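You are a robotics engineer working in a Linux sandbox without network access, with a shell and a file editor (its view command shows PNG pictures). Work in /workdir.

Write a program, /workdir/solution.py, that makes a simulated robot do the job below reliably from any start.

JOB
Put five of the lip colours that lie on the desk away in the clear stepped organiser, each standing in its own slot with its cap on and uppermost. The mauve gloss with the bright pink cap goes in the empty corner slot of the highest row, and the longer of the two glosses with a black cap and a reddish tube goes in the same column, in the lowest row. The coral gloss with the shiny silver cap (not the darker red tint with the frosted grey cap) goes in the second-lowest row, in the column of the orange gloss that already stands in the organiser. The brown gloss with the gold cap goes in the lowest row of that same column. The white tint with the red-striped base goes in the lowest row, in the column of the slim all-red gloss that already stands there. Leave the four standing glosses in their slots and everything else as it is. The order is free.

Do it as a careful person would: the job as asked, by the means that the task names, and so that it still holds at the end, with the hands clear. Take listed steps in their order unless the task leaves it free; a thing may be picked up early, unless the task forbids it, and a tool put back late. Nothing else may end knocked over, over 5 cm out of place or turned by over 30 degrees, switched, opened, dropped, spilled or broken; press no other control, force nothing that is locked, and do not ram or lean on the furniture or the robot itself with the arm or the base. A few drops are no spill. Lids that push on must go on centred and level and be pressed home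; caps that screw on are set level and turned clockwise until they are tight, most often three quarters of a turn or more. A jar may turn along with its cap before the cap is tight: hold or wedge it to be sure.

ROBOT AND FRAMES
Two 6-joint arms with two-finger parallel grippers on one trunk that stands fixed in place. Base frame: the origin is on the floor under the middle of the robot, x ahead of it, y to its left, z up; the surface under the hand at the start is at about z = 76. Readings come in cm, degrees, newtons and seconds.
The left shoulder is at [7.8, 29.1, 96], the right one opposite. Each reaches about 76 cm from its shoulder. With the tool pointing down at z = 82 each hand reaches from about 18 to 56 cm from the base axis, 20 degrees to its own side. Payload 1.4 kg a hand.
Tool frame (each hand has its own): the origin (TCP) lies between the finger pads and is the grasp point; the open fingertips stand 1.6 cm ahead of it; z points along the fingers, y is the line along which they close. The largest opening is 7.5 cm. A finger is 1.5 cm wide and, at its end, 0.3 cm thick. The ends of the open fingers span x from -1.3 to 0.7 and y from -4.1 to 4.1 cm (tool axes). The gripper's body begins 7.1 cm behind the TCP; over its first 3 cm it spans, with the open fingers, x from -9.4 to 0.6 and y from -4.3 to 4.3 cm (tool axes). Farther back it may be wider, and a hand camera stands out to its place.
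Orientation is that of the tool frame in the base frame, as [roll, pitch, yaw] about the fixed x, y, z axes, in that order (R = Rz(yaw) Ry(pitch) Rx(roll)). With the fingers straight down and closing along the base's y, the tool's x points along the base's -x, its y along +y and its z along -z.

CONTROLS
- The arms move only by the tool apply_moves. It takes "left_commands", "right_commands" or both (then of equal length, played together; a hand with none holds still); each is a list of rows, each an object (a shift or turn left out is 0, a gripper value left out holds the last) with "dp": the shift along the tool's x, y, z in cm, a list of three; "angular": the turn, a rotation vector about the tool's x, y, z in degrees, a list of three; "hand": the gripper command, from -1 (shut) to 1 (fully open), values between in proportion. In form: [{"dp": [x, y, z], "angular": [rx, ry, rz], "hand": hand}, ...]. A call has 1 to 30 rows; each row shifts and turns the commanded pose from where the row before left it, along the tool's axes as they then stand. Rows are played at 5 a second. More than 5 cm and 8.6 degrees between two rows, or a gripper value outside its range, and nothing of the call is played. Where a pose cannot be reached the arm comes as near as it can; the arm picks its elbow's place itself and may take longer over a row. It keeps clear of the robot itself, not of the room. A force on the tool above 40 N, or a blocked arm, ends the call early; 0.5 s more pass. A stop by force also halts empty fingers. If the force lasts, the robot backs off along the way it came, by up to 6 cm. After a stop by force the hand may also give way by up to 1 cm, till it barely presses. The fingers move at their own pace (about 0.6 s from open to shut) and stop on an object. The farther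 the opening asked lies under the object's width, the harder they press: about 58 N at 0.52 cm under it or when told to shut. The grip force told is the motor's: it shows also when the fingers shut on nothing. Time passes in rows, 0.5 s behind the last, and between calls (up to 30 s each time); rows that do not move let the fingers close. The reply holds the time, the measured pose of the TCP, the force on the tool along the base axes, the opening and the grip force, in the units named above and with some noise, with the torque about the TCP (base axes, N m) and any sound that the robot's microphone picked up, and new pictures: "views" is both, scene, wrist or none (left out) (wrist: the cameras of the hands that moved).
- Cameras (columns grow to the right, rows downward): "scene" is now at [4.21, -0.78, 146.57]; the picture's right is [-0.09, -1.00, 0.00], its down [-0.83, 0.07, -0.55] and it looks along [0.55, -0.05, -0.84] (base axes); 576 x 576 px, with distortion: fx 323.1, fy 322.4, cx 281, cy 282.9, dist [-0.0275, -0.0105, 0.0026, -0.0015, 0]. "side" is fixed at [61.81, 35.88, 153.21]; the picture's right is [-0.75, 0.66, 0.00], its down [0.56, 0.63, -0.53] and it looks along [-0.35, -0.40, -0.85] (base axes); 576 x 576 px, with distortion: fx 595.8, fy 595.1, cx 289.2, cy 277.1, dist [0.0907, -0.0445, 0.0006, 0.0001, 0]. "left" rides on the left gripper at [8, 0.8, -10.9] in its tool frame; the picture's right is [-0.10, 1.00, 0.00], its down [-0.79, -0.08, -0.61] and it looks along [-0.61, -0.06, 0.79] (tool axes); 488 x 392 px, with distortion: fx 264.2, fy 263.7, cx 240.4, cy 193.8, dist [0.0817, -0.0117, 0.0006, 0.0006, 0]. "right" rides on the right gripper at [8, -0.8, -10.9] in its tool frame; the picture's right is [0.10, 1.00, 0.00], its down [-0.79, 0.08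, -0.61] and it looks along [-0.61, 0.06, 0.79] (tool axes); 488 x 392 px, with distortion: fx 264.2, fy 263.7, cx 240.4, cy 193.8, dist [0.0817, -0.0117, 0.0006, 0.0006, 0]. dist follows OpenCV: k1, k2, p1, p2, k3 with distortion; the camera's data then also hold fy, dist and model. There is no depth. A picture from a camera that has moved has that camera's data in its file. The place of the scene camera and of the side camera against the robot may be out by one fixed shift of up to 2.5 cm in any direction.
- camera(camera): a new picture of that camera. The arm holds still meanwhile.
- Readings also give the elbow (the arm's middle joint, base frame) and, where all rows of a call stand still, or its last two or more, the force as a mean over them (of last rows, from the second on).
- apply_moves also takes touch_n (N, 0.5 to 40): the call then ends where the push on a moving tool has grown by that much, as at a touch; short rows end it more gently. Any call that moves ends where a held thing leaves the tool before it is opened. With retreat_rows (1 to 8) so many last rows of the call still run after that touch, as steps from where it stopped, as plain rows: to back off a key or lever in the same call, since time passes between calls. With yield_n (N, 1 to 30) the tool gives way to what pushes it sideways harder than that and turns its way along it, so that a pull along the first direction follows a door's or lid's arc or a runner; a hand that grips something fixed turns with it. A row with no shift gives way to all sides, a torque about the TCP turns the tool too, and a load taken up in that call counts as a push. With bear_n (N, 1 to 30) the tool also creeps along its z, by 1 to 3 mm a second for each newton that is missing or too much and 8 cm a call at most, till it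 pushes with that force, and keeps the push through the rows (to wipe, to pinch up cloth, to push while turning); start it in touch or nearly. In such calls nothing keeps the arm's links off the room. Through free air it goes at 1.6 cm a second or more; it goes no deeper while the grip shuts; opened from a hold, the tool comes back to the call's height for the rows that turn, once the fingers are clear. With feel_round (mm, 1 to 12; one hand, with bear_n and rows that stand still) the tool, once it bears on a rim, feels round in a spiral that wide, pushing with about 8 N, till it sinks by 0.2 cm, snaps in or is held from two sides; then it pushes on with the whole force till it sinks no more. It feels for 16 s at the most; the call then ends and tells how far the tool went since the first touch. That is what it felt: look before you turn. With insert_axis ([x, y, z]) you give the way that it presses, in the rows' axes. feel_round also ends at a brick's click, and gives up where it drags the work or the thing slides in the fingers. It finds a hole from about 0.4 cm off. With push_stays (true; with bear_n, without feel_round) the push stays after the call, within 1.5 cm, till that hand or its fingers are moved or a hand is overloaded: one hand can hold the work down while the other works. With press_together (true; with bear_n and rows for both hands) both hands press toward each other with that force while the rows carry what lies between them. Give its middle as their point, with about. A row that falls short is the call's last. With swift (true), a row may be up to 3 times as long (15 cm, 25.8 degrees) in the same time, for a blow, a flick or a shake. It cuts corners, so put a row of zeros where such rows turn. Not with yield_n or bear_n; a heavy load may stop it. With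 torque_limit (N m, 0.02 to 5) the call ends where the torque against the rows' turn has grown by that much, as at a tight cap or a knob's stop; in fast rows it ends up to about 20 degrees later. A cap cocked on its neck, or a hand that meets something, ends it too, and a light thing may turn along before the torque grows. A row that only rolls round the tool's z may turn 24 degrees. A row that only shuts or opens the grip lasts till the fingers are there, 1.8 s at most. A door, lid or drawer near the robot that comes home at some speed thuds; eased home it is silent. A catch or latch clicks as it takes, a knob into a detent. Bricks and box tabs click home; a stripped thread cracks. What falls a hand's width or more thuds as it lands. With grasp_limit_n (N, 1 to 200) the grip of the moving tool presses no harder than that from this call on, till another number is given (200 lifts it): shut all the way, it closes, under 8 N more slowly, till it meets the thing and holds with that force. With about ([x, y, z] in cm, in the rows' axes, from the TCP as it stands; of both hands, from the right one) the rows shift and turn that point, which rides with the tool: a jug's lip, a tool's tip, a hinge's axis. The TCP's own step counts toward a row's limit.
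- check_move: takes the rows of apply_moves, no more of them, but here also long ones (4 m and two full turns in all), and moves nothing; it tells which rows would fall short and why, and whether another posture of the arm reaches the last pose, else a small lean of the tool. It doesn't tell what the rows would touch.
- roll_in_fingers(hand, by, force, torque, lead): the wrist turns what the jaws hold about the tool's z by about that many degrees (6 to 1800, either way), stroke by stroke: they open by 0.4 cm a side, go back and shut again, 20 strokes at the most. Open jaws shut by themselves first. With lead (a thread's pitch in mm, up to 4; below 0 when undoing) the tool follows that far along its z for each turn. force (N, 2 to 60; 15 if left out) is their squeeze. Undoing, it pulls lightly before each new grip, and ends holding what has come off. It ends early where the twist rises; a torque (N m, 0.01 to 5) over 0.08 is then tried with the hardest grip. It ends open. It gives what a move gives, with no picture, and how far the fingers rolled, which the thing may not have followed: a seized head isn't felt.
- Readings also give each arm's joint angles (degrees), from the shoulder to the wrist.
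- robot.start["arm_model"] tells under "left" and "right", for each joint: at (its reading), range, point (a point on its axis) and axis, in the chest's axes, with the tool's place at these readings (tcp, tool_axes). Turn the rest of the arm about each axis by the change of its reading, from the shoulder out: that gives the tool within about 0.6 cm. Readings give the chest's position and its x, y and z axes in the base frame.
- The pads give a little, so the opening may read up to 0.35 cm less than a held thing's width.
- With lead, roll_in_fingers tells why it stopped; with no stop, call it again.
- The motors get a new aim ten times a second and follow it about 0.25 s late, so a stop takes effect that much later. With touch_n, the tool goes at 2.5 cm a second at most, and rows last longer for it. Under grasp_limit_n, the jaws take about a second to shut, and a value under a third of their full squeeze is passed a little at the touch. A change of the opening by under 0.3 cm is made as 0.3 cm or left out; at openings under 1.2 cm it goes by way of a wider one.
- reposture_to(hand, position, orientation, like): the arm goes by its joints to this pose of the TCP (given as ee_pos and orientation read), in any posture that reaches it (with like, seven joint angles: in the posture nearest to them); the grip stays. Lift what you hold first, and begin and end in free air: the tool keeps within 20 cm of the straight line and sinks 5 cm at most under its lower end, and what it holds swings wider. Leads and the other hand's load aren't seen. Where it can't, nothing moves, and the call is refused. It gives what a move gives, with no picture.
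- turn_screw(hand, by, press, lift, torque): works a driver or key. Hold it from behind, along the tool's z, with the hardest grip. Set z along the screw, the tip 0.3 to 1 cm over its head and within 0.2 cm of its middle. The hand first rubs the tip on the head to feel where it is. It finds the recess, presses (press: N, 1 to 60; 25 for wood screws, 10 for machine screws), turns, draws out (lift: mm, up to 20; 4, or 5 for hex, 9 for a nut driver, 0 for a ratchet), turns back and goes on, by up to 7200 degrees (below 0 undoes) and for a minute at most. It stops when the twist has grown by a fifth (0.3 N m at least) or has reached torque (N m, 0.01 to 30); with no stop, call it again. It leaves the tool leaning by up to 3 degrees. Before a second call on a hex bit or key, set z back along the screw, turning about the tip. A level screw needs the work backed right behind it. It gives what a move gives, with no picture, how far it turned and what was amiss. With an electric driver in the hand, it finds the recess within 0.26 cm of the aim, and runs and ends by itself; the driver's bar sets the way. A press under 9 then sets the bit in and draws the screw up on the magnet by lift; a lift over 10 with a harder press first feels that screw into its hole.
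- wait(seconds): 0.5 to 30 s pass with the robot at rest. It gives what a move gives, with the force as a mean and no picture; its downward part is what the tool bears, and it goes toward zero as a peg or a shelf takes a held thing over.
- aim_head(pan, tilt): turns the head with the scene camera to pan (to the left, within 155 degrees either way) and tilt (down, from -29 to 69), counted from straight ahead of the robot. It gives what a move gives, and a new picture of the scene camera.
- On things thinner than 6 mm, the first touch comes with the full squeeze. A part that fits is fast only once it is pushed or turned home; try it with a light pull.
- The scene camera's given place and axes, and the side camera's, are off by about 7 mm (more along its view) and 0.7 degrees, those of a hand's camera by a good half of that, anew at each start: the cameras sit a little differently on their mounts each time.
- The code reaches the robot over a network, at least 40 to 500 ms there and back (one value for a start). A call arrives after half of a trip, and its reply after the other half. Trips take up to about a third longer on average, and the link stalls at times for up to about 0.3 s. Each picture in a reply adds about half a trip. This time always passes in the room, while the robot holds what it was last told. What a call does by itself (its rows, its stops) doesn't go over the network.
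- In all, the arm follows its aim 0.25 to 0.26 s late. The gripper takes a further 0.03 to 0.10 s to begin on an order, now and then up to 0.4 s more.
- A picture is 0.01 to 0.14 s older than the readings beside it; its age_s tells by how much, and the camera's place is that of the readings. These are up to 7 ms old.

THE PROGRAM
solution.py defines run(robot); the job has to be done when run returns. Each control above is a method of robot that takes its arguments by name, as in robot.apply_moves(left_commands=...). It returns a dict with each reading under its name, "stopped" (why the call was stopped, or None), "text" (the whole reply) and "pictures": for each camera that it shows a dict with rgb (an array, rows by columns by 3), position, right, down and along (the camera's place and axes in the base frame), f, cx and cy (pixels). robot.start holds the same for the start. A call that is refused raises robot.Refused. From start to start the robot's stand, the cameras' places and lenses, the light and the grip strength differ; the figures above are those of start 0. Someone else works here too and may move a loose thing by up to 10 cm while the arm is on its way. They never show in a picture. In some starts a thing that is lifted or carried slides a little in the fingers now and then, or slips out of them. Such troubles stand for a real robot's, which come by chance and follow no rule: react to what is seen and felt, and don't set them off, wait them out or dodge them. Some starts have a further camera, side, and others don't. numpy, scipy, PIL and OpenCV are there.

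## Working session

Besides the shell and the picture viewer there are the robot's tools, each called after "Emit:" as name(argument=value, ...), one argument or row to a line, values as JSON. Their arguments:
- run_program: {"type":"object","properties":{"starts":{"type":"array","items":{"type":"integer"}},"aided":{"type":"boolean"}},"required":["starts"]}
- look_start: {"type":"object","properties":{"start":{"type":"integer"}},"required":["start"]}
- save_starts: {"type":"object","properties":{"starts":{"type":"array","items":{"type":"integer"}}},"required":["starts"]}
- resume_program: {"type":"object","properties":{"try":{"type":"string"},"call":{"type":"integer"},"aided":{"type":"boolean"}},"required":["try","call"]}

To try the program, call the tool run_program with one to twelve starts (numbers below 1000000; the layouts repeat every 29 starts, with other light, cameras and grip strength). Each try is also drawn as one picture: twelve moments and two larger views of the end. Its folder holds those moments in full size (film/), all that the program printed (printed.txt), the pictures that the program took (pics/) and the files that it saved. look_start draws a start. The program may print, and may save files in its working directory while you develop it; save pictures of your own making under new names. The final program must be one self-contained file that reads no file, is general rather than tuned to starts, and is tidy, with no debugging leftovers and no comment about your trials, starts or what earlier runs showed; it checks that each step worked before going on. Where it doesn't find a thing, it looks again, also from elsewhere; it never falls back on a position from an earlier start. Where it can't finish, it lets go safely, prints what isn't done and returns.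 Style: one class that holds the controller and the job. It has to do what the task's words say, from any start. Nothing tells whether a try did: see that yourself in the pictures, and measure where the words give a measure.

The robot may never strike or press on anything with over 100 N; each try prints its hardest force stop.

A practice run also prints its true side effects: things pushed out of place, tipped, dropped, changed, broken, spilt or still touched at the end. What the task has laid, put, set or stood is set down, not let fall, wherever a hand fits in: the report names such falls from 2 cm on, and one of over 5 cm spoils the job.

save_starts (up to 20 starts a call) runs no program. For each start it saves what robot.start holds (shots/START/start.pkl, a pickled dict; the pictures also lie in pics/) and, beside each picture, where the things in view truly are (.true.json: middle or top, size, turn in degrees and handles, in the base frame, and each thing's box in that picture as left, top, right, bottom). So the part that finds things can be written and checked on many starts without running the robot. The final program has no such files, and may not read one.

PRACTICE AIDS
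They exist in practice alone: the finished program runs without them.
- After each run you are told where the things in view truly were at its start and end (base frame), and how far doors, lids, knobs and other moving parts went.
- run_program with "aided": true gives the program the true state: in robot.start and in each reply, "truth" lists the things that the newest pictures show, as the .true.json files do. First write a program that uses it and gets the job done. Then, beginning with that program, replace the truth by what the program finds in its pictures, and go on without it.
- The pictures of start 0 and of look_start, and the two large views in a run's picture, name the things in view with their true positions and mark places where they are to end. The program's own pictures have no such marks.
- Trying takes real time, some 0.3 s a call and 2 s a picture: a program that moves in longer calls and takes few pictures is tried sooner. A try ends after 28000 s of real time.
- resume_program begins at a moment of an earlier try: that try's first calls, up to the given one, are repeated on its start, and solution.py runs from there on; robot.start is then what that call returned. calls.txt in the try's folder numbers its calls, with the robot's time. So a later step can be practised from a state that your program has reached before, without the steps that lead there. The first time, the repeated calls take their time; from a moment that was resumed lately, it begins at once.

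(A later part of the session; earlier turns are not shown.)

Emit:
run_program(
  starts=[100,101,102,103,104,105,106,107,108,109],
)

```text
start 100: the program ran to its end; ended at 753 s after 467 calls; force stops 0; side effects: none; picture: runs/018_start100/film.png
truly, at the start (base frame, cm): pink-cap lip gloss middle [42.6, 16.0, 76.7], turned -90.0 degrees; back row first slot top [73.6, 7.5, 78.7], turned -91.0 degrees; silver-cap lip gloss middle [41.2, -8.0, 76.8], turned -90.0 degrees; second row sixth slot top [68.3, -4.9, 77.1], turned -91.0 degrees; long red black-cap lip gloss middle [41.4, 8.0, 76.8], turned -90.0 degrees; front row first slot top [66.1, 7.7, 76.3], turned -91.0 degrees; red-striped lip tint middle [41.8, 0.0, 76.9], turned -90.0 degrees; front row fourth slot top [65.9, 0.2, 76.3], turned -91.0 degrees; gold-cap lip gloss middle [42.6, -16.0, 76.8], turned -90.0 degrees; front row sixth slot top [65.8, -4.8, 76.3], turned -91.0 degrees; silver-cap lip gloss cap middle [43.9, -8.0, 76.8], turned -90.0 degrees; gold-cap lip gloss cap middle [44.8, -16.0, 76.8], turned -90.0 degrees; red-striped lip tint cap middle [44.7, 0.0, 76.9], turned -90.0 degrees; long red black-cap lip gloss cap middle [43.9, 8.0, 76.8], turned -90.0 degrees; purple lip cream middle [58.1, -7.3, 76.8], turned -13.0 degrees; purple lip cream cap middle [58.6, -5.2, 76.8], turned -13.0 degrees
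truly, at the end (base frame, cm): pink-cap lip gloss middle [73.8, 7.4, 83.3], turned -103.0 degrees; back row first slot top [73.6, 7.5, 78.7], turned -91.0 degrees; silver-cap lip gloss middle [68.2, -4.8, 80.3], turned 27.0 degrees; second row sixth slot top [68.3, -4.9, 77.1], turned -91.0 degrees; long red black-cap lip gloss middle [66.1, 7.6, 79.7], turned -117.0 degrees; front row first slot top [66.1, 7.7, 76.3], turned -91.0 degrees; red-striped lip tint middle [65.8, 0.2, 78.1], turned -63.0 degrees; front row fourth slot top [65.9, 0.2, 76.3], turned -91.0 degrees; gold-cap lip gloss middle [65.7, -4.8, 78.9], turned -61.0 degrees; front row sixth slot top [65.8, -4.8, 76.3], turned -91.0 degrees; teal hair claw middle [61.8, -45.9, 78.7], turned -86.0 degrees
truly, parts that move: maroon hair claw jaw turns from 0 (shut) to 50 (open) degrees: -0 at the start, -0 to -0 on the way, -0 at the end
All five lip colours stand in their slots.

start 101: the program ran to its end; ended at 748 s after 473 calls; force stops 0; side effects: none; picture: runs/018_start101/film.png
truly, at the start (base frame, cm): pink-cap lip gloss middle [37.6, 16.0, 76.7], turned -90.0 degrees; back row first slot top [68.6, 7.5, 78.7], turned -91.0 degrees; silver-cap lip gloss middle [36.2, -8.0, 76.8], turned -90.0 degrees; second row sixth slot top [63.3, -4.9, 77.1], turned -91.0 degrees; long red black-cap lip gloss middle [36.4, 8.0, 76.8], turned -90.0 degrees; front row first slot top [61.1, 7.7, 76.3], turned -91.0 degrees; red-striped lip tint middle [36.8, 0.0, 76.9], turned -90.0 degrees; front row fourth slot top [60.9, 0.2, 76.3], turned -91.0 degrees; gold-cap lip gloss middle [37.6, -16.0, 76.8], turned -90.0 degrees; front row sixth slot top [60.8, -4.8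, 76.3], turned -91.0 degrees; gold-cap lip gloss cap middle [39.8, -16.0, 76.8], turned -90.0 degrees; silver-cap lip gloss cap middle [38.9, -8.0, 76.8], turned -90.0 degrees; red-striped lip tint cap middle [39.7, 0.0, 76.9], turned -90.0 degrees; purple lip cream middle [53.1, -7.3, 76.8], turned -13.0 degrees; long red black-cap lip gloss cap middle [38.9, 8.0, 76.8], turned -90.0 degrees; lilac-cap lip gloss cap middle [56.1, -9.9, 76.9], turned 22.0 degrees
truly, at the end (base frame, cm): pink-cap lip gloss middle [68.6, 7.5, 83.3], turned -96.0 degrees; back row first slot top [68.6, 7.5, 78.7], turned -91.0 degrees; silver-cap lip gloss middle [63.4, -4.8, 80.3], turned -75.0 degrees; second row sixth slot top [63.3, -4.9, 77.1], turned -91.0 degrees; long red black-cap lip gloss middle [60.9, 7.7, 79.7], turned -111.0 degrees; front row first slot top [61.1, 7.7, 76.3], turned -91.0 degrees; red-striped lip tint middle [60.9, 0.2, 78.1], turned 39.0 degrees; front row fourth slot top [60.9, 0.2, 76.3], turned -91.0 degrees; gold-cap lip gloss middle [60.7, -4.8, 78.9], turned -43.0 degrees; front row sixth slot top [60.8, -4.8, 76.3], turned -91.0 degrees; teal hair claw middle [56.8, -45.9, 78.7], turned -86.0 degrees; maroon hair claw middle [58.1, -34.1, 78.8], turned -98.0 degrees; teal hair claw jaw middle [58.8, -45.7, 78.0], turned to -0.0 degrees (shut 0.0, open 50.0); maroon hair claw jaw middle [60.1, -34.4, 78.1], turned to -0.0 degrees (shut 0.0, open 50.0); clear box lid middle [64.4, -40.2, 83.8], turned -96.0 degrees; cream hair claw middle [62.9, -43.0, 78.8], turned -102.0 degrees
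truly, parts that move: teal hair claw jaw turns from 0 (shut) to 50 (open) degrees: -0 at the start, -0 to -0 on the way, -0 at the end; maroon hair claw jaw turns from 0 (shut) to 50 (open) degrees: -0 at the start, -0 to -0 on the way, -0 at the end
Setback: the right arm stopped in row 6 (right hand): the held thing left the tool; the commanded pose is now the measured one.
All five lip colours stand in their slots.

start 102: the program ran to its end; ended at 682 s after 443 calls; force stops 0; side effects: none; picture: runs/018_start102/film.png
truly, at the start (base frame, cm): pink-cap lip gloss middle [32.6, 16.0, 76.7], turned -90.0 degrees; back row first slot top [63.6, 7.5, 78.7], turned -91.0 degrees; silver-cap lip gloss middle [31.2, -8.0, 76.8], turned -90.0 degrees; second row sixth slot top [58.3, -4.9, 77.1], turned -91.0 degrees; long red black-cap lip gloss middle [31.4, 8.0, 76.8], turned -90.0 degrees; front row first slot top [56.1, 7.7, 76.3], turned -91.0 degrees; red-striped lip tint middle [31.8, 0.0, 76.9], turned -90.0 degrees; front row fourth slot top [55.9, 0.2, 76.3], turned -91.0 degrees; gold-cap lip gloss middle [32.6, -16.0, 76.8], turned -90.0 degrees; front row sixth slot top [55.8, -4.8, 76.3], turned -91.0 degrees; long red black-cap lip gloss cap middle [33.9, 8.0, 76.8], turned -90.0 degrees; silver-cap lip gloss cap middle [33.9, -8.0, 76.8], turned -90.0 degrees; gold-cap lip gloss cap middle [34.8, -16.0, 76.8], turned -90.0 degrees; pink-cap lip gloss cap middle [35.5, 16.0, 76.7], turned -90.0 degrees; red-striped lip tint cap middle [34.7, 0.0, 76.9], turned -90.0 degrees; black lipstick middle [46.8, 8.5, 77.0], turned -166.0 degrees
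truly, at the end (base frame, cm): pink-cap lip gloss middle [63.5, 7.5, 83.3], turned -124.0 degrees; back row first slot top [63.6, 7.5, 78.7], turned -91.0 degrees; silver-cap lip gloss middle [58.4, -4.8, 80.3], turned -48.0 degrees; second row sixth slot top [58.3, -4.9, 77.1], turned -91.0 degrees; long red black-cap lip gloss middle [56.1, 7.6, 79.7], turned -110.0 degrees; front row first slot top [56.1, 7.7, 76.3], turned -91.0 degrees; red-striped lip tint middle [55.9, 0.3, 78.1], turned -67.0 degrees; front row fourth slot top [55.9, 0.2, 76.3], turned -91.0 degrees; gold-cap lip gloss middle [55.6, -4.8, 78.9], turned -32.0 degrees; front row sixth slot top [55.8, -4.8, 76.3], turned -91.0 degrees; teal hair claw middle [51.8, -45.9, 78.7], turned -86.0 degrees; maroon hair claw middle [53.1, -34.1, 78.8], turned -98.0 degrees; teal hair claw jaw middle [53.8, -45.7, 78.0], turned to -0.0 degrees (shut 0.0, open 50.0); maroon hair claw jaw middle [55.1, -34.4, 78.1], turned to -0.0 degrees (shut 0.0, open 50.0); clear box lid middle [59.4, -40.2, 83.8], turned -96.0 degrees; cream hair claw middle [57.9, -43.0, 78.8], turned -102.0 degrees
truly, parts that move: teal hair claw jaw turns from 0 (shut) to 50 (open) degrees: -0 at the start, -0 to -0 on the way, -0 at the end; maroon hair claw jaw turns from 0 (shut) to 50 (open) degrees: -0 at the start, -0 to -0 on the way, -0 at the end
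All five lip colours stand in their slots.

start 103: the program ran to its end; ended at 606 s after 446 calls; force stops 0; side effects: none; picture: runs/018_start103/film.png
truly, at the start (base frame, cm): pink-cap lip gloss middle [37.6, 11.0, 76.7], turned -90.0 degrees; back row first slot top [68.6, 2.5, 78.7], turned -91.0 degrees; silver-cap lip gloss middle [36.2, -13.0, 76.8], turned -90.0 degrees; second row sixth slot top [63.3, -9.9, 77.1], turned -91.0 degrees; long red black-cap lip gloss middle [36.4, 3.0, 76.8], turned -90.0 degrees; front row first slot top [61.1, 2.7, 76.3], turned -91.0 degrees; red-striped lip tint middle [36.8, -5.0, 76.9], turned -90.0 degrees; front row fourth slot top [60.9, -4.8, 76.3], turned -91.0 degrees; gold-cap lip gloss middle [37.6, -21.0, 76.8], turned -90.0 degrees; front row sixth slot top [60.8, -9.8, 76.3], turned -91.0 degrees; silver-cap lip gloss cap middle [38.9, -13.0, 76.8], turned -90.0 degrees; gold-cap lip gloss cap middle [39.8, -21.0, 76.8], turned -90.0 degrees; red-striped lip tint cap middle [39.7, -5.0, 76.9], turned -90.0 degrees; long red black-cap lip gloss cap middle [38.9, 3.0, 76.8], turned -90.0 degrees; purple lip cream middle [53.1, -12.3, 76.8], turned -13.0 degrees; purple lip cream cap middle [53.6, -10.2, 76.8], turned -13.0 degrees
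truly, at the end (base frame, cm): pink-cap lip gloss middle [68.6, 2.7, 83.3], turned 116.0 degrees; back row first slot top [68.6, 2.5, 78.7], turned -91.0 degrees; silver-cap lip gloss middle [63.4, -9.7, 80.3], turned -75.0 degrees; second row sixth slot top [63.3, -9.9, 77.1], turned -91.0 degrees; long red black-cap lip gloss middle [61.0, 2.7, 79.7], turned -160.0 degrees; front row first slot top [61.1, 2.7, 76.3], turned -91.0 degrees; red-striped lip tint middle [60.9, -4.7, 78.1], turned -57.0 degrees; front row fourth slot top [60.9, -4.8, 76.3], turned -91.0 degrees; gold-cap lip gloss middle [60.7, -9.9, 78.9], turned -70.0 degrees; front row sixth slot top [60.8, -9.8, 76.3], turned -91.0 degrees; maroon hair claw middle [58.1, -39.1, 78.8], turned -98.0 degrees; teal hair claw middle [56.8, -50.9, 78.7], turned -86.0 degrees; maroon hair claw jaw middle [60.1, -39.4, 78.1], turned to -0.0 degrees (shut 0.0, open 50.0); teal hair claw jaw middle [58.8, -50.7, 78.0], turned to -0.0 degrees (shut 0.0, open 50.0); clear box lid middle [64.4, -45.2, 83.8], turned -96.0 degrees
truly, parts that move: maroon hair claw jaw turns from 0 (shut) to 50 (open) degrees: -0 at the start, -0 to -0 on the way, -0 at the end; teal hair claw jaw turns from 0 (shut) to 50 (open) degrees: -0 at the start, -0 to -0 on the way, -0 at the end
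All five lip colours stand in their slots.

start 104: the program ran to its end; ended at 615 s after 452 calls; force stops 0; side effects: none; picture: runs/018_start104/film.png
truly, at the start (base frame, cm): pink-cap lip gloss middle [37.6, 21.0, 76.7], turned -90.0 degrees; back row first slot top [68.6, 12.5, 78.7], turned -91.0 degrees; silver-cap lip gloss middle [36.2, -3.0, 76.8], turned -90.0 degrees; second row sixth slot top [63.3, 0.1, 77.1], turned -91.0 degrees; long red black-cap lip gloss middle [36.4, 13.0, 76.8], turned -90.0 degrees; front row first slot top [61.1, 12.7, 76.3], turned -91.0 degrees; red-striped lip tint middle [36.9, 5.0, 76.9], turned -90.0 degrees; front row fourth slot top [60.9, 5.2, 76.3], turned -91.0 degrees; gold-cap lip gloss middle [37.6, -11.0, 76.8], turned -90.0 degrees; front row sixth slot top [60.8, 0.2, 76.3], turned -91.0 degrees; gold-cap lip gloss cap middle [39.8, -11.0, 76.8], turned -90.0 degrees; long red black-cap lip gloss cap middle [38.9, 13.0, 76.8], turned -90.0 degrees; silver-cap lip gloss cap middle [38.9, -3.0, 76.8], turned -90.0 degrees; red-striped lip tint cap middle [39.7, 5.0, 76.9], turned -90.0 degrees; pink-cap lip gloss cap middle [40.5, 21.0, 76.7], turned -90.0 degrees; black lipstick middle [51.8, 13.5, 77.0], turned -166.0 degrees
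truly, at the end (base frame, cm): pink-cap lip gloss middle [68.7, 12.5, 83.3], turned -120.0 degrees; back row first slot top [68.6, 12.5, 78.7], turned -91.0 degrees; silver-cap lip gloss middle [63.3, 0.2, 80.3], turned -49.0 degrees; second row sixth slot top [63.3, 0.1, 77.1], turned -91.0 degrees; long red black-cap lip gloss middle [61.1, 12.7, 79.7], turned -175.0 degrees; front row first slot top [61.1, 12.7, 76.3], turned -91.0 degrees; red-striped lip tint middle [60.9, 5.2, 78.1], turned 160.0 degrees; front row fourth slot top [60.9, 5.2, 76.3], turned -91.0 degrees; gold-cap lip gloss middle [60.7, 0.2, 78.9], turned -47.0 degrees; front row sixth slot top [60.8, 0.2, 76.3], turned -91.0 degrees; teal hair claw middle [56.8, -40.9, 78.7], turned -86.0 degrees; teal hair claw jaw middle [58.8, -40.7, 78.0], turned to -0.0 degrees (shut 0.0, open 50.0); maroon hair claw middle [58.1, -29.1, 78.8], turned -98.0 degrees; maroon hair claw jaw middle [60.1, -29.4, 78.1], turned to -0.0 degrees (shut 0.0, open 50.0); clear box lid middle [64.4, -35.2, 83.8], turned -96.0 degrees
truly, parts that move: teal hair claw jaw turns from 0 (shut) to 50 (open) degrees: -0 at the start, -0 to -0 on the way, -0 at the end; maroon hair claw jaw turns from 0 (shut) to 50 (open) degrees: -0 at the start, -0 to -0 on the way, -0 at the end
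All five lip colours stand in their slots.

start 105: the program ran to its end; ended at 789 s after 467 calls; force stops 0; side effects: none; picture: runs/018_start105/film.png
truly, at the start (base frame, cm): pink-cap lip gloss middle [42.6, 16.0, 76.7], turned -90.0 degrees; back row first slot top [73.6, 7.5, 78.7], turned -91.0 degrees; silver-cap lip gloss middle [41.2, -8.0, 76.8], turned -90.0 degrees; second row sixth slot top [68.3, -4.9, 77.1], turned -91.0 degrees; long red black-cap lip gloss middle [41.4, 8.0, 76.8], turned -90.0 degrees; front row first slot top [66.1, 7.7, 76.3], turned -91.0 degrees; red-striped lip tint middle [41.8, 0.0, 76.9], turned -90.0 degrees; front row fourth slot top [65.9, 0.2, 76.3], turned -91.0 degrees; gold-cap lip gloss middle [42.6, -16.0, 76.8], turned -90.0 degrees; front row sixth slot top [65.8, -4.8, 76.3], turned -91.0 degrees; silver-cap lip gloss cap middle [43.9, -8.0, 76.8], turned -90.0 degrees; gold-cap lip gloss cap middle [44.8, -16.0, 76.8], turned -90.0 degrees; red-striped lip tint cap middle [44.7, 0.0, 76.9], turned -90.0 degrees; long red black-cap lip gloss cap middle [43.9, 8.0, 76.8], turned -90.0 degrees; purple lip cream middle [58.1, -7.3, 76.8], turned -13.0 degrees; purple lip cream cap middle [58.6, -5.2, 76.8], turned -13.0 degrees
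truly, at the end (base frame, cm): pink-cap lip gloss middle [73.9, 7.5, 83.3], turned -141.0 degrees; back row first slot top [73.6, 7.5, 78.7], turned -91.0 degrees; silver-cap lip gloss middle [68.4, -4.7, 80.3], turned -54.0 degrees; second row sixth slot top [68.3, -4.9, 77.1], turned -91.0 degrees; long red black-cap lip gloss middle [66.1, 7.6, 79.7], turned -87.0 degrees; front row first slot top [66.1, 7.7, 76.3], turned -91.0 degrees; red-striped lip tint middle [66.0, 0.3, 78.1], turned -63.0 degrees; front row fourth slot top [65.9, 0.2, 76.3], turned -91.0 degrees; gold-cap lip gloss middle [65.7, -4.8, 78.9], turned -56.0 degrees; front row sixth slot top [65.8, -4.8, 76.3], turned -91.0 degrees; teal hair claw middle [61.8, -45.9, 78.7], turned -86.0 degrees
truly, parts that move: maroon hair claw jaw turns from 0 (shut) to 50 (open) degrees: -0 at the start, -0 to -0 on the way, -0 at the end
All five lip colours stand in their slots.

start 106: the program ran to its end; ended at 642 s after 458 calls; force stops 0; side effects: none; picture: runs/018_start106/film.png
truly, at the start (base frame, cm): pink-cap lip gloss middle [37.6, 16.0, 76.7], turned -90.0 degrees; back row first slot top [68.6, 7.5, 78.7], turned -91.0 degrees; silver-cap lip gloss middle [36.2, -8.0, 76.8], turned -90.0 degrees; second row sixth slot top [63.3, -4.9, 77.1], turned -91.0 degrees; long red black-cap lip gloss middle [36.4, 8.0, 76.8], turned -90.0 degrees; front row first slot top [61.1, 7.7, 76.3], turned -91.0 degrees; red-striped lip tint middle [36.8, 0.0, 76.9], turned -90.0 degrees; front row fourth slot top [60.9, 0.2, 76.3], turned -91.0 degrees; gold-cap lip gloss middle [37.6, -16.0, 76.8], turned -90.0 degrees; front row sixth slot top [60.8, -4.8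, 76.3], turned -91.0 degrees; gold-cap lip gloss cap middle [39.8, -16.0, 76.8], turned -90.0 degrees; silver-cap lip gloss cap middle [38.9, -8.0, 76.8], turned -90.0 degrees; red-striped lip tint cap middle [39.7, 0.0, 76.9], turned -90.0 degrees; long red black-cap lip gloss cap middle [38.9, 8.0, 76.8], turned -90.0 degrees; pink-cap lip gloss cap middle [40.5, 16.0, 76.7], turned -90.0 degrees; purple lip cream middle [53.1, -7.3, 76.8], turned -13.0 degrees
truly, at the end (base frame, cm): pink-cap lip gloss middle [68.6, 7.5, 83.3], turned -125.0 degrees; back row first slot top [68.6, 7.5, 78.7], turned -91.0 degrees; silver-cap lip gloss middle [63.4, -4.8, 80.3], turned -63.0 degrees; second row sixth slot top [63.3, -4.9, 77.1], turned -91.0 degrees; long red black-cap lip gloss middle [61.2, 7.6, 79.7], turned 105.0 degrees; front row first slot top [61.1, 7.7, 76.3], turned -91.0 degrees; red-striped lip tint middle [61.0, 0.3, 78.1], turned -57.0 degrees; front row fourth slot top [60.9, 0.2, 76.3], turned -91.0 degrees; gold-cap lip gloss middle [60.7, -4.8, 78.9], turned -69.0 degrees; front row sixth slot top [60.8, -4.8, 76.3], turned -91.0 degrees; teal hair claw middle [56.8, -45.9, 78.7], turned -86.0 degrees; maroon hair claw middle [58.1, -34.1, 78.8], turned -98.0 degrees; teal hair claw jaw middle [58.8, -45.7, 78.0], turned to -0.0 degrees (shut 0.0, open 50.0); crusted cream lip oil cap middle [60.9, 23.5, 76.8], turned 81.0 degrees; maroon hair claw jaw middle [60.1, -34.4, 78.1], turned to -0.0 degrees (shut 0.0, open 50.0); crusted white lip tint cap middle [61.1, 21.6, 76.6], turned 82.0 degrees
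truly, parts that move: teal hair claw jaw turns from 0 (shut) to 50 (open) degrees: -0 at the start, -0 to -0 on the way, -0 at the end; maroon hair claw jaw turns from 0 (shut) to 50 (open) degrees: -0 at the start, -0 to -0 on the way, -0 at the end
All five lip colours stand in their slots.

start 107: the program ran to its end; ended at 703 s after 447 calls; force stops 0; side effects: none; picture: runs/018_start107/film.png
truly, at the start (base frame, cm): pink-cap lip gloss middle [32.6, 16.0, 76.7], turned -90.0 degrees; back row first slot top [63.6, 7.5, 78.7], turned -91.0 degrees; silver-cap lip gloss middle [31.2, -8.0, 76.8], turned -90.0 degrees; second row sixth slot top [58.3, -4.9, 77.1], turned -91.0 degrees; long red black-cap lip gloss middle [31.4, 8.0, 76.8], turned -90.0 degrees; front row first slot top [56.1, 7.7, 76.3], turned -91.0 degrees; red-striped lip tint middle [31.8, 0.0, 76.9], turned -90.0 degrees; front row fourth slot top [55.9, 0.2, 76.3], turned -91.0 degrees; gold-cap lip gloss middle [32.6, -16.0, 76.8], turned -90.0 degrees; front row sixth slot top [55.8, -4.8, 76.3], turned -91.0 degrees; gold-cap lip gloss cap middle [34.8, -16.0, 76.8], turned -90.0 degrees; silver-cap lip gloss cap middle [33.9, -8.0, 76.8], turned -90.0 degrees; pink-cap lip gloss cap middle [35.5, 16.0, 76.7], turned -90.0 degrees; long red black-cap lip gloss cap middle [33.9, 8.0, 76.8], turned -90.0 degrees; red-striped lip tint cap middle [34.7, 0.0, 76.9], turned -90.0 degrees; purple lip cream middle [48.1, -7.3, 76.8], turned -13.0 degrees
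truly, at the end (base frame, cm): pink-cap lip gloss middle [63.7, 7.6, 83.3], turned -111.0 degrees; back row first slot top [63.6, 7.5, 78.7], turned -91.0 degrees; silver-cap lip gloss middle [58.4, -4.7, 80.3], turned -63.0 degrees; second row sixth slot top [58.3, -4.8, 77.1], turned -91.0 degrees; long red black-cap lip gloss middle [56.1, 7.8, 79.7], turned 152.0 degrees; front row first slot top [56.1, 7.7, 76.3], turned -91.0 degrees; red-striped lip tint middle [56.1, 0.4, 78.1], turned -48.0 degrees; front row fourth slot top [55.9, 0.2, 76.3], turned -91.0 degrees; gold-cap lip gloss middle [55.7, -4.7, 78.9], turned 36.0 degrees; front row sixth slot top [55.8, -4.8, 76.3], turned -91.0 degrees; teal hair claw middle [51.8, -45.9, 78.7], turned -86.0 degrees; maroon hair claw middle [53.1, -34.1, 78.8], turned -98.0 degrees; teal hair claw jaw middle [53.8, -45.7, 78.0], turned to -0.0 degrees (shut 0.0, open 50.0); maroon hair claw jaw middle [55.1, -34.4, 78.1], turned to -0.0 degrees (shut 0.0, open 50.0); clear box lid middle [59.4, -40.2, 83.8], turned -96.0 degrees; cream hair claw middle [57.9, -43.0, 78.8], turned -102.0 degrees
truly, parts that move: teal hair claw jaw turns from 0 (shut) to 50 (open) degrees: -0 at the start, -0 to -0 on the way, -0 at the end; maroon hair claw jaw turns from 0 (shut) to 50 (open) degrees: -0 at the start, -0 to -0 on the way, -0 at the end
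All five lip colours stand in their slots.

start 108: the program ran to its end; ended at 654 s after 446 calls; force stops 0; side effects: none; picture: runs/018_start108/film.png
truly, at the start (base frame, cm): pink-cap lip gloss middle [37.6, 11.0, 76.7], turned -90.0 degrees; back row first slot top [68.6, 2.5, 78.7], turned -91.0 degrees; silver-cap lip gloss middle [36.2, -13.0, 76.8], turned -90.0 degrees; second row sixth slot top [63.3, -9.9, 77.1], turned -91.0 degrees; long red black-cap lip gloss middle [36.4, 3.0, 76.8], turned -90.0 degrees; front row first slot top [61.1, 2.7, 76.3], turned -91.0 degrees; red-striped lip tint middle [36.8, -5.0, 76.9], turned -90.0 degrees; front row fourth slot top [60.9, -4.8, 76.3], turned -91.0 degrees; gold-cap lip gloss middle [37.6, -21.0, 76.8], turned -90.0 degrees; front row sixth slot top [60.8, -9.8, 76.3], turned -91.0 degrees; gold-cap lip gloss cap middle [39.8, -21.0, 76.8], turned -90.0 degrees; silver-cap lip gloss cap middle [38.9, -13.0, 76.8], turned -90.0 degrees; red-striped lip tint cap middle [39.7, -5.0, 76.9], turned -90.0 degrees; pink-cap lip gloss cap middle [40.5, 11.0, 76.7], turned -90.0 degrees; long red black-cap lip gloss cap middle [38.9, 3.0, 76.8], turned -90.0 degrees; purple lip cream middle [53.1, -12.3, 76.8], turned -13.0 degrees
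truly, at the end (base frame, cm): pink-cap lip gloss middle [68.6, 2.5, 83.3], turned -120.0 degrees; back row first slot top [68.6, 2.5, 78.7], turned -91.0 degrees; silver-cap lip gloss middle [63.3, -9.8, 80.3], turned -47.0 degrees; second row sixth slot top [63.3, -9.9, 77.1], turned -91.0 degrees; long red black-cap lip gloss middle [61.2, 2.7, 79.7], turned 146.0 degrees; front row first slot top [61.1, 2.7, 76.3], turned -91.0 degrees; red-striped lip tint middle [60.9, -4.7, 78.1], turned -88.0 degrees; front row fourth slot top [60.9, -4.8, 76.3], turned -91.0 degrees; gold-cap lip gloss middle [60.7, -9.7, 78.9], turned 38.0 degrees; front row sixth slot top [60.8, -9.8, 76.3], turned -91.0 degrees; maroon hair claw middle [58.1, -39.1, 78.8], turned -98.0 degrees; teal hair claw middle [56.8, -50.9, 78.7], turned -86.0 degrees; teal hair claw jaw middle [58.8, -50.7, 78.0], turned to -0.0 degrees (shut 0.0, open 50.0); maroon hair claw jaw middle [60.1, -39.4, 78.1], turned to -0.0 degrees (shut 0.0, open 50.0); clear box lid middle [64.4, -45.2, 83.8], turned -96.0 degrees; highlighter middle [55.6, 65.0, 76.7], turned 82.0 degrees
truly, parts that move: maroon hair claw jaw turns from 0 (shut) to 50 (open) degrees: -0 at the start, -0 to -0 on the way, -0 at the end; teal hair claw jaw turns from 0 (shut) to 50 (open) degrees: -0 at the start, -0 to -0 on the way, -0 at the end
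All five lip colours stand in their slots.

start 109: the program ran to its end; ended at 774 s after 472 calls; force stops 0; side effects: none; picture: runs/018_start109/film.png
truly, at the start (base frame, cm): pink-cap lip gloss middle [37.6, 21.0, 76.7], turned -90.0 degrees; back row first slot top [68.6, 12.5, 78.7], turned -91.0 degrees; silver-cap lip gloss middle [36.2, -3.0, 76.8], turned -90.0 degrees; second row sixth slot top [63.3, 0.1, 77.1], turned -91.0 degrees; long red black-cap lip gloss middle [36.4, 13.0, 76.8], turned -90.0 degrees; front row first slot top [61.1, 12.7, 76.3], turned -91.0 degrees; red-striped lip tint middle [36.9, 5.0, 76.9], turned -90.0 degrees; front row fourth slot top [60.9, 5.2, 76.3], turned -91.0 degrees; gold-cap lip gloss middle [37.6, -11.0, 76.8], turned -90.0 degrees; front row sixth slot top [60.8, 0.2, 76.3], turned -91.0 degrees; gold-cap lip gloss cap middle [39.8, -11.0, 76.8], turned -90.0 degrees; pink-cap lip gloss cap middle [40.5, 21.0, 76.7], turned -90.0 degrees; silver-cap lip gloss cap middle [38.9, -3.0, 76.8], turned -90.0 degrees; long red black-cap lip gloss cap middle [38.9, 13.0, 76.8], turned -90.0 degrees; red-striped lip tint cap middle [39.7, 5.0, 76.9], turned -90.0 degrees; black lipstick middle [51.8, 13.5, 77.0], turned -166.0 degrees
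truly, at the end (base frame, cm): pink-cap lip gloss middle [68.5, 12.5, 83.3], turned -68.0 degrees; back row first slot top [68.6, 12.5, 78.7], turned -91.0 degrees; silver-cap lip gloss middle [63.3, 0.3, 80.3], turned -70.0 degrees; second row sixth slot top [63.3, 0.1, 77.1], turned -91.0 degrees; long red black-cap lip gloss middle [61.1, 12.7, 79.7], turned -104.0 degrees; front row first slot top [61.1, 12.7, 76.3], turned -91.0 degrees; red-striped lip tint middle [60.9, 5.1, 78.1], turned -94.0 degrees; front row fourth slot top [60.9, 5.2, 76.3], turned -91.0 degrees; gold-cap lip gloss middle [60.7, 0.2, 78.9], turned -63.0 degrees; front row sixth slot top [60.8, 0.2, 76.3], turned -91.0 degrees; teal hair claw middle [56.8, -40.9, 78.7], turned -86.0 degrees; teal hair claw jaw middle [58.8, -40.7, 78.0], turned to -0.0 degrees (shut 0.0, open 50.0); maroon hair claw middle [58.1, -29.1, 78.8], turned -98.0 degrees; maroon hair claw jaw middle [60.1, -29.4, 78.1], turned to -0.0 degrees (shut 0.0, open 50.0); clear box lid middle [64.4, -35.2, 83.8], turned -96.0 degrees; crusted cream lip oil cap middle [60.9, 28.5, 76.8], turned 81.0 degrees
truly, parts that move: teal hair claw jaw turns from 0 (shut) to 50 (open) degrees: -0 at the start, -0 to -0 on the way, -0 at the end; maroon hair claw jaw turns from 0 (shut) to 50 (open) degrees: -0 at the start, -0 to -0 on the way, -0 at the end
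Setback: the left arm stopped in row 8 (left hand): the held thing left the tool; the commanded pose is now the measured one.
All five lip colours stand in their slots.
```

View /workdir/runs/018_start101/film.png

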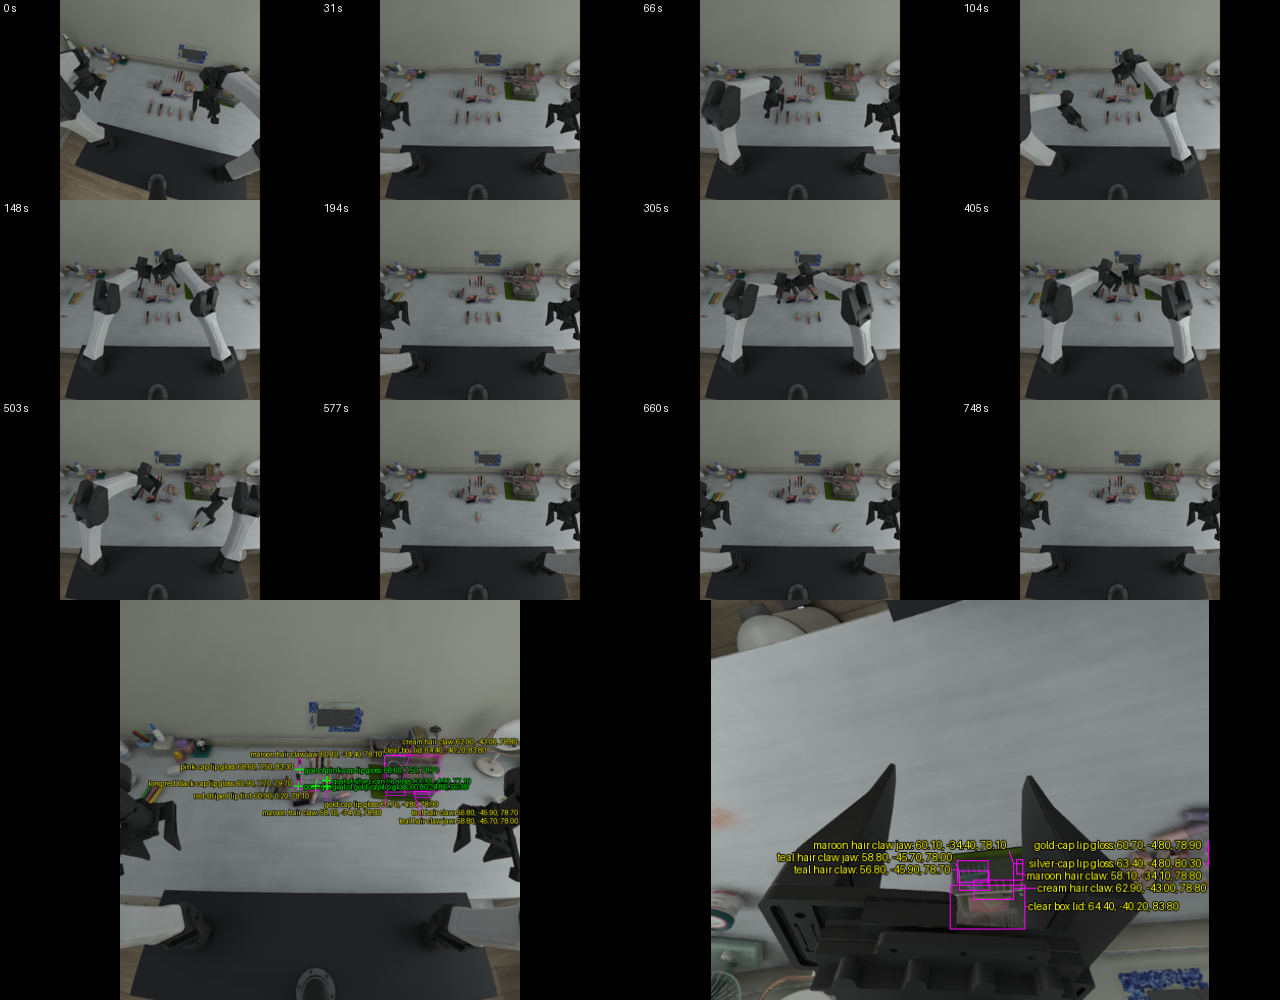

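```bash
cd /workdir; ls runs/018_start101/film; grep -n -i "left the tool" -B2 -A3 runs/018_start101/calls.txt runs/018_start109/calls.txt | cut -c1-230; head -3 runs/018_start101/calls.txt | cut -c1-200
```

```text
00_0s.png
01_31s.png
02_66s.png
03_104s.png
04_148s.png
05_194s.png
06_305s.png
07_405s.png
08_503s.png
09_577s.png
10_660s.png
11_748s.png
1 1.7 s apply_moves
2 3.0 s wait
3 3.2 s camera
```

```bash
cd /workdir && ls runs/018_start101/pics | tail -5; python - <<'E'
import glob,cv2,numpy as np
ims=[]
for d in sorted(glob.glob('runs/018_*')):
    f=sorted(glob.glob(d+'/pics/*.png')+glob.glob(d+'/pics/*.jpg'))[-1]
    im=cv2.imread(f)[0:230,120:380]; im=np.clip(im*(175/np.percentile(im,80)),0,255).astype(np.uint8)
    im=cv2.resize(im[::-1,::-1],None,fx=1.45,fy=1.45,interpolation=cv2.INTER_CUBIC)
    cv2.putText(im,d[9:]+' '+f.split('/')[-1],(4,16),0,0.5,(0,255,255),1); ims.append(im)
while len(ims)%4: ims.append(ims[0]*0)
cv2.imwrite('viz/a.png',np.vstack([np.hstack(ims[k:k+4]) for k in range(0,len(ims),4)]))
E
```

```text
511_left.png
513_right.json
513_right.png
521_left.json
521_left.png
```

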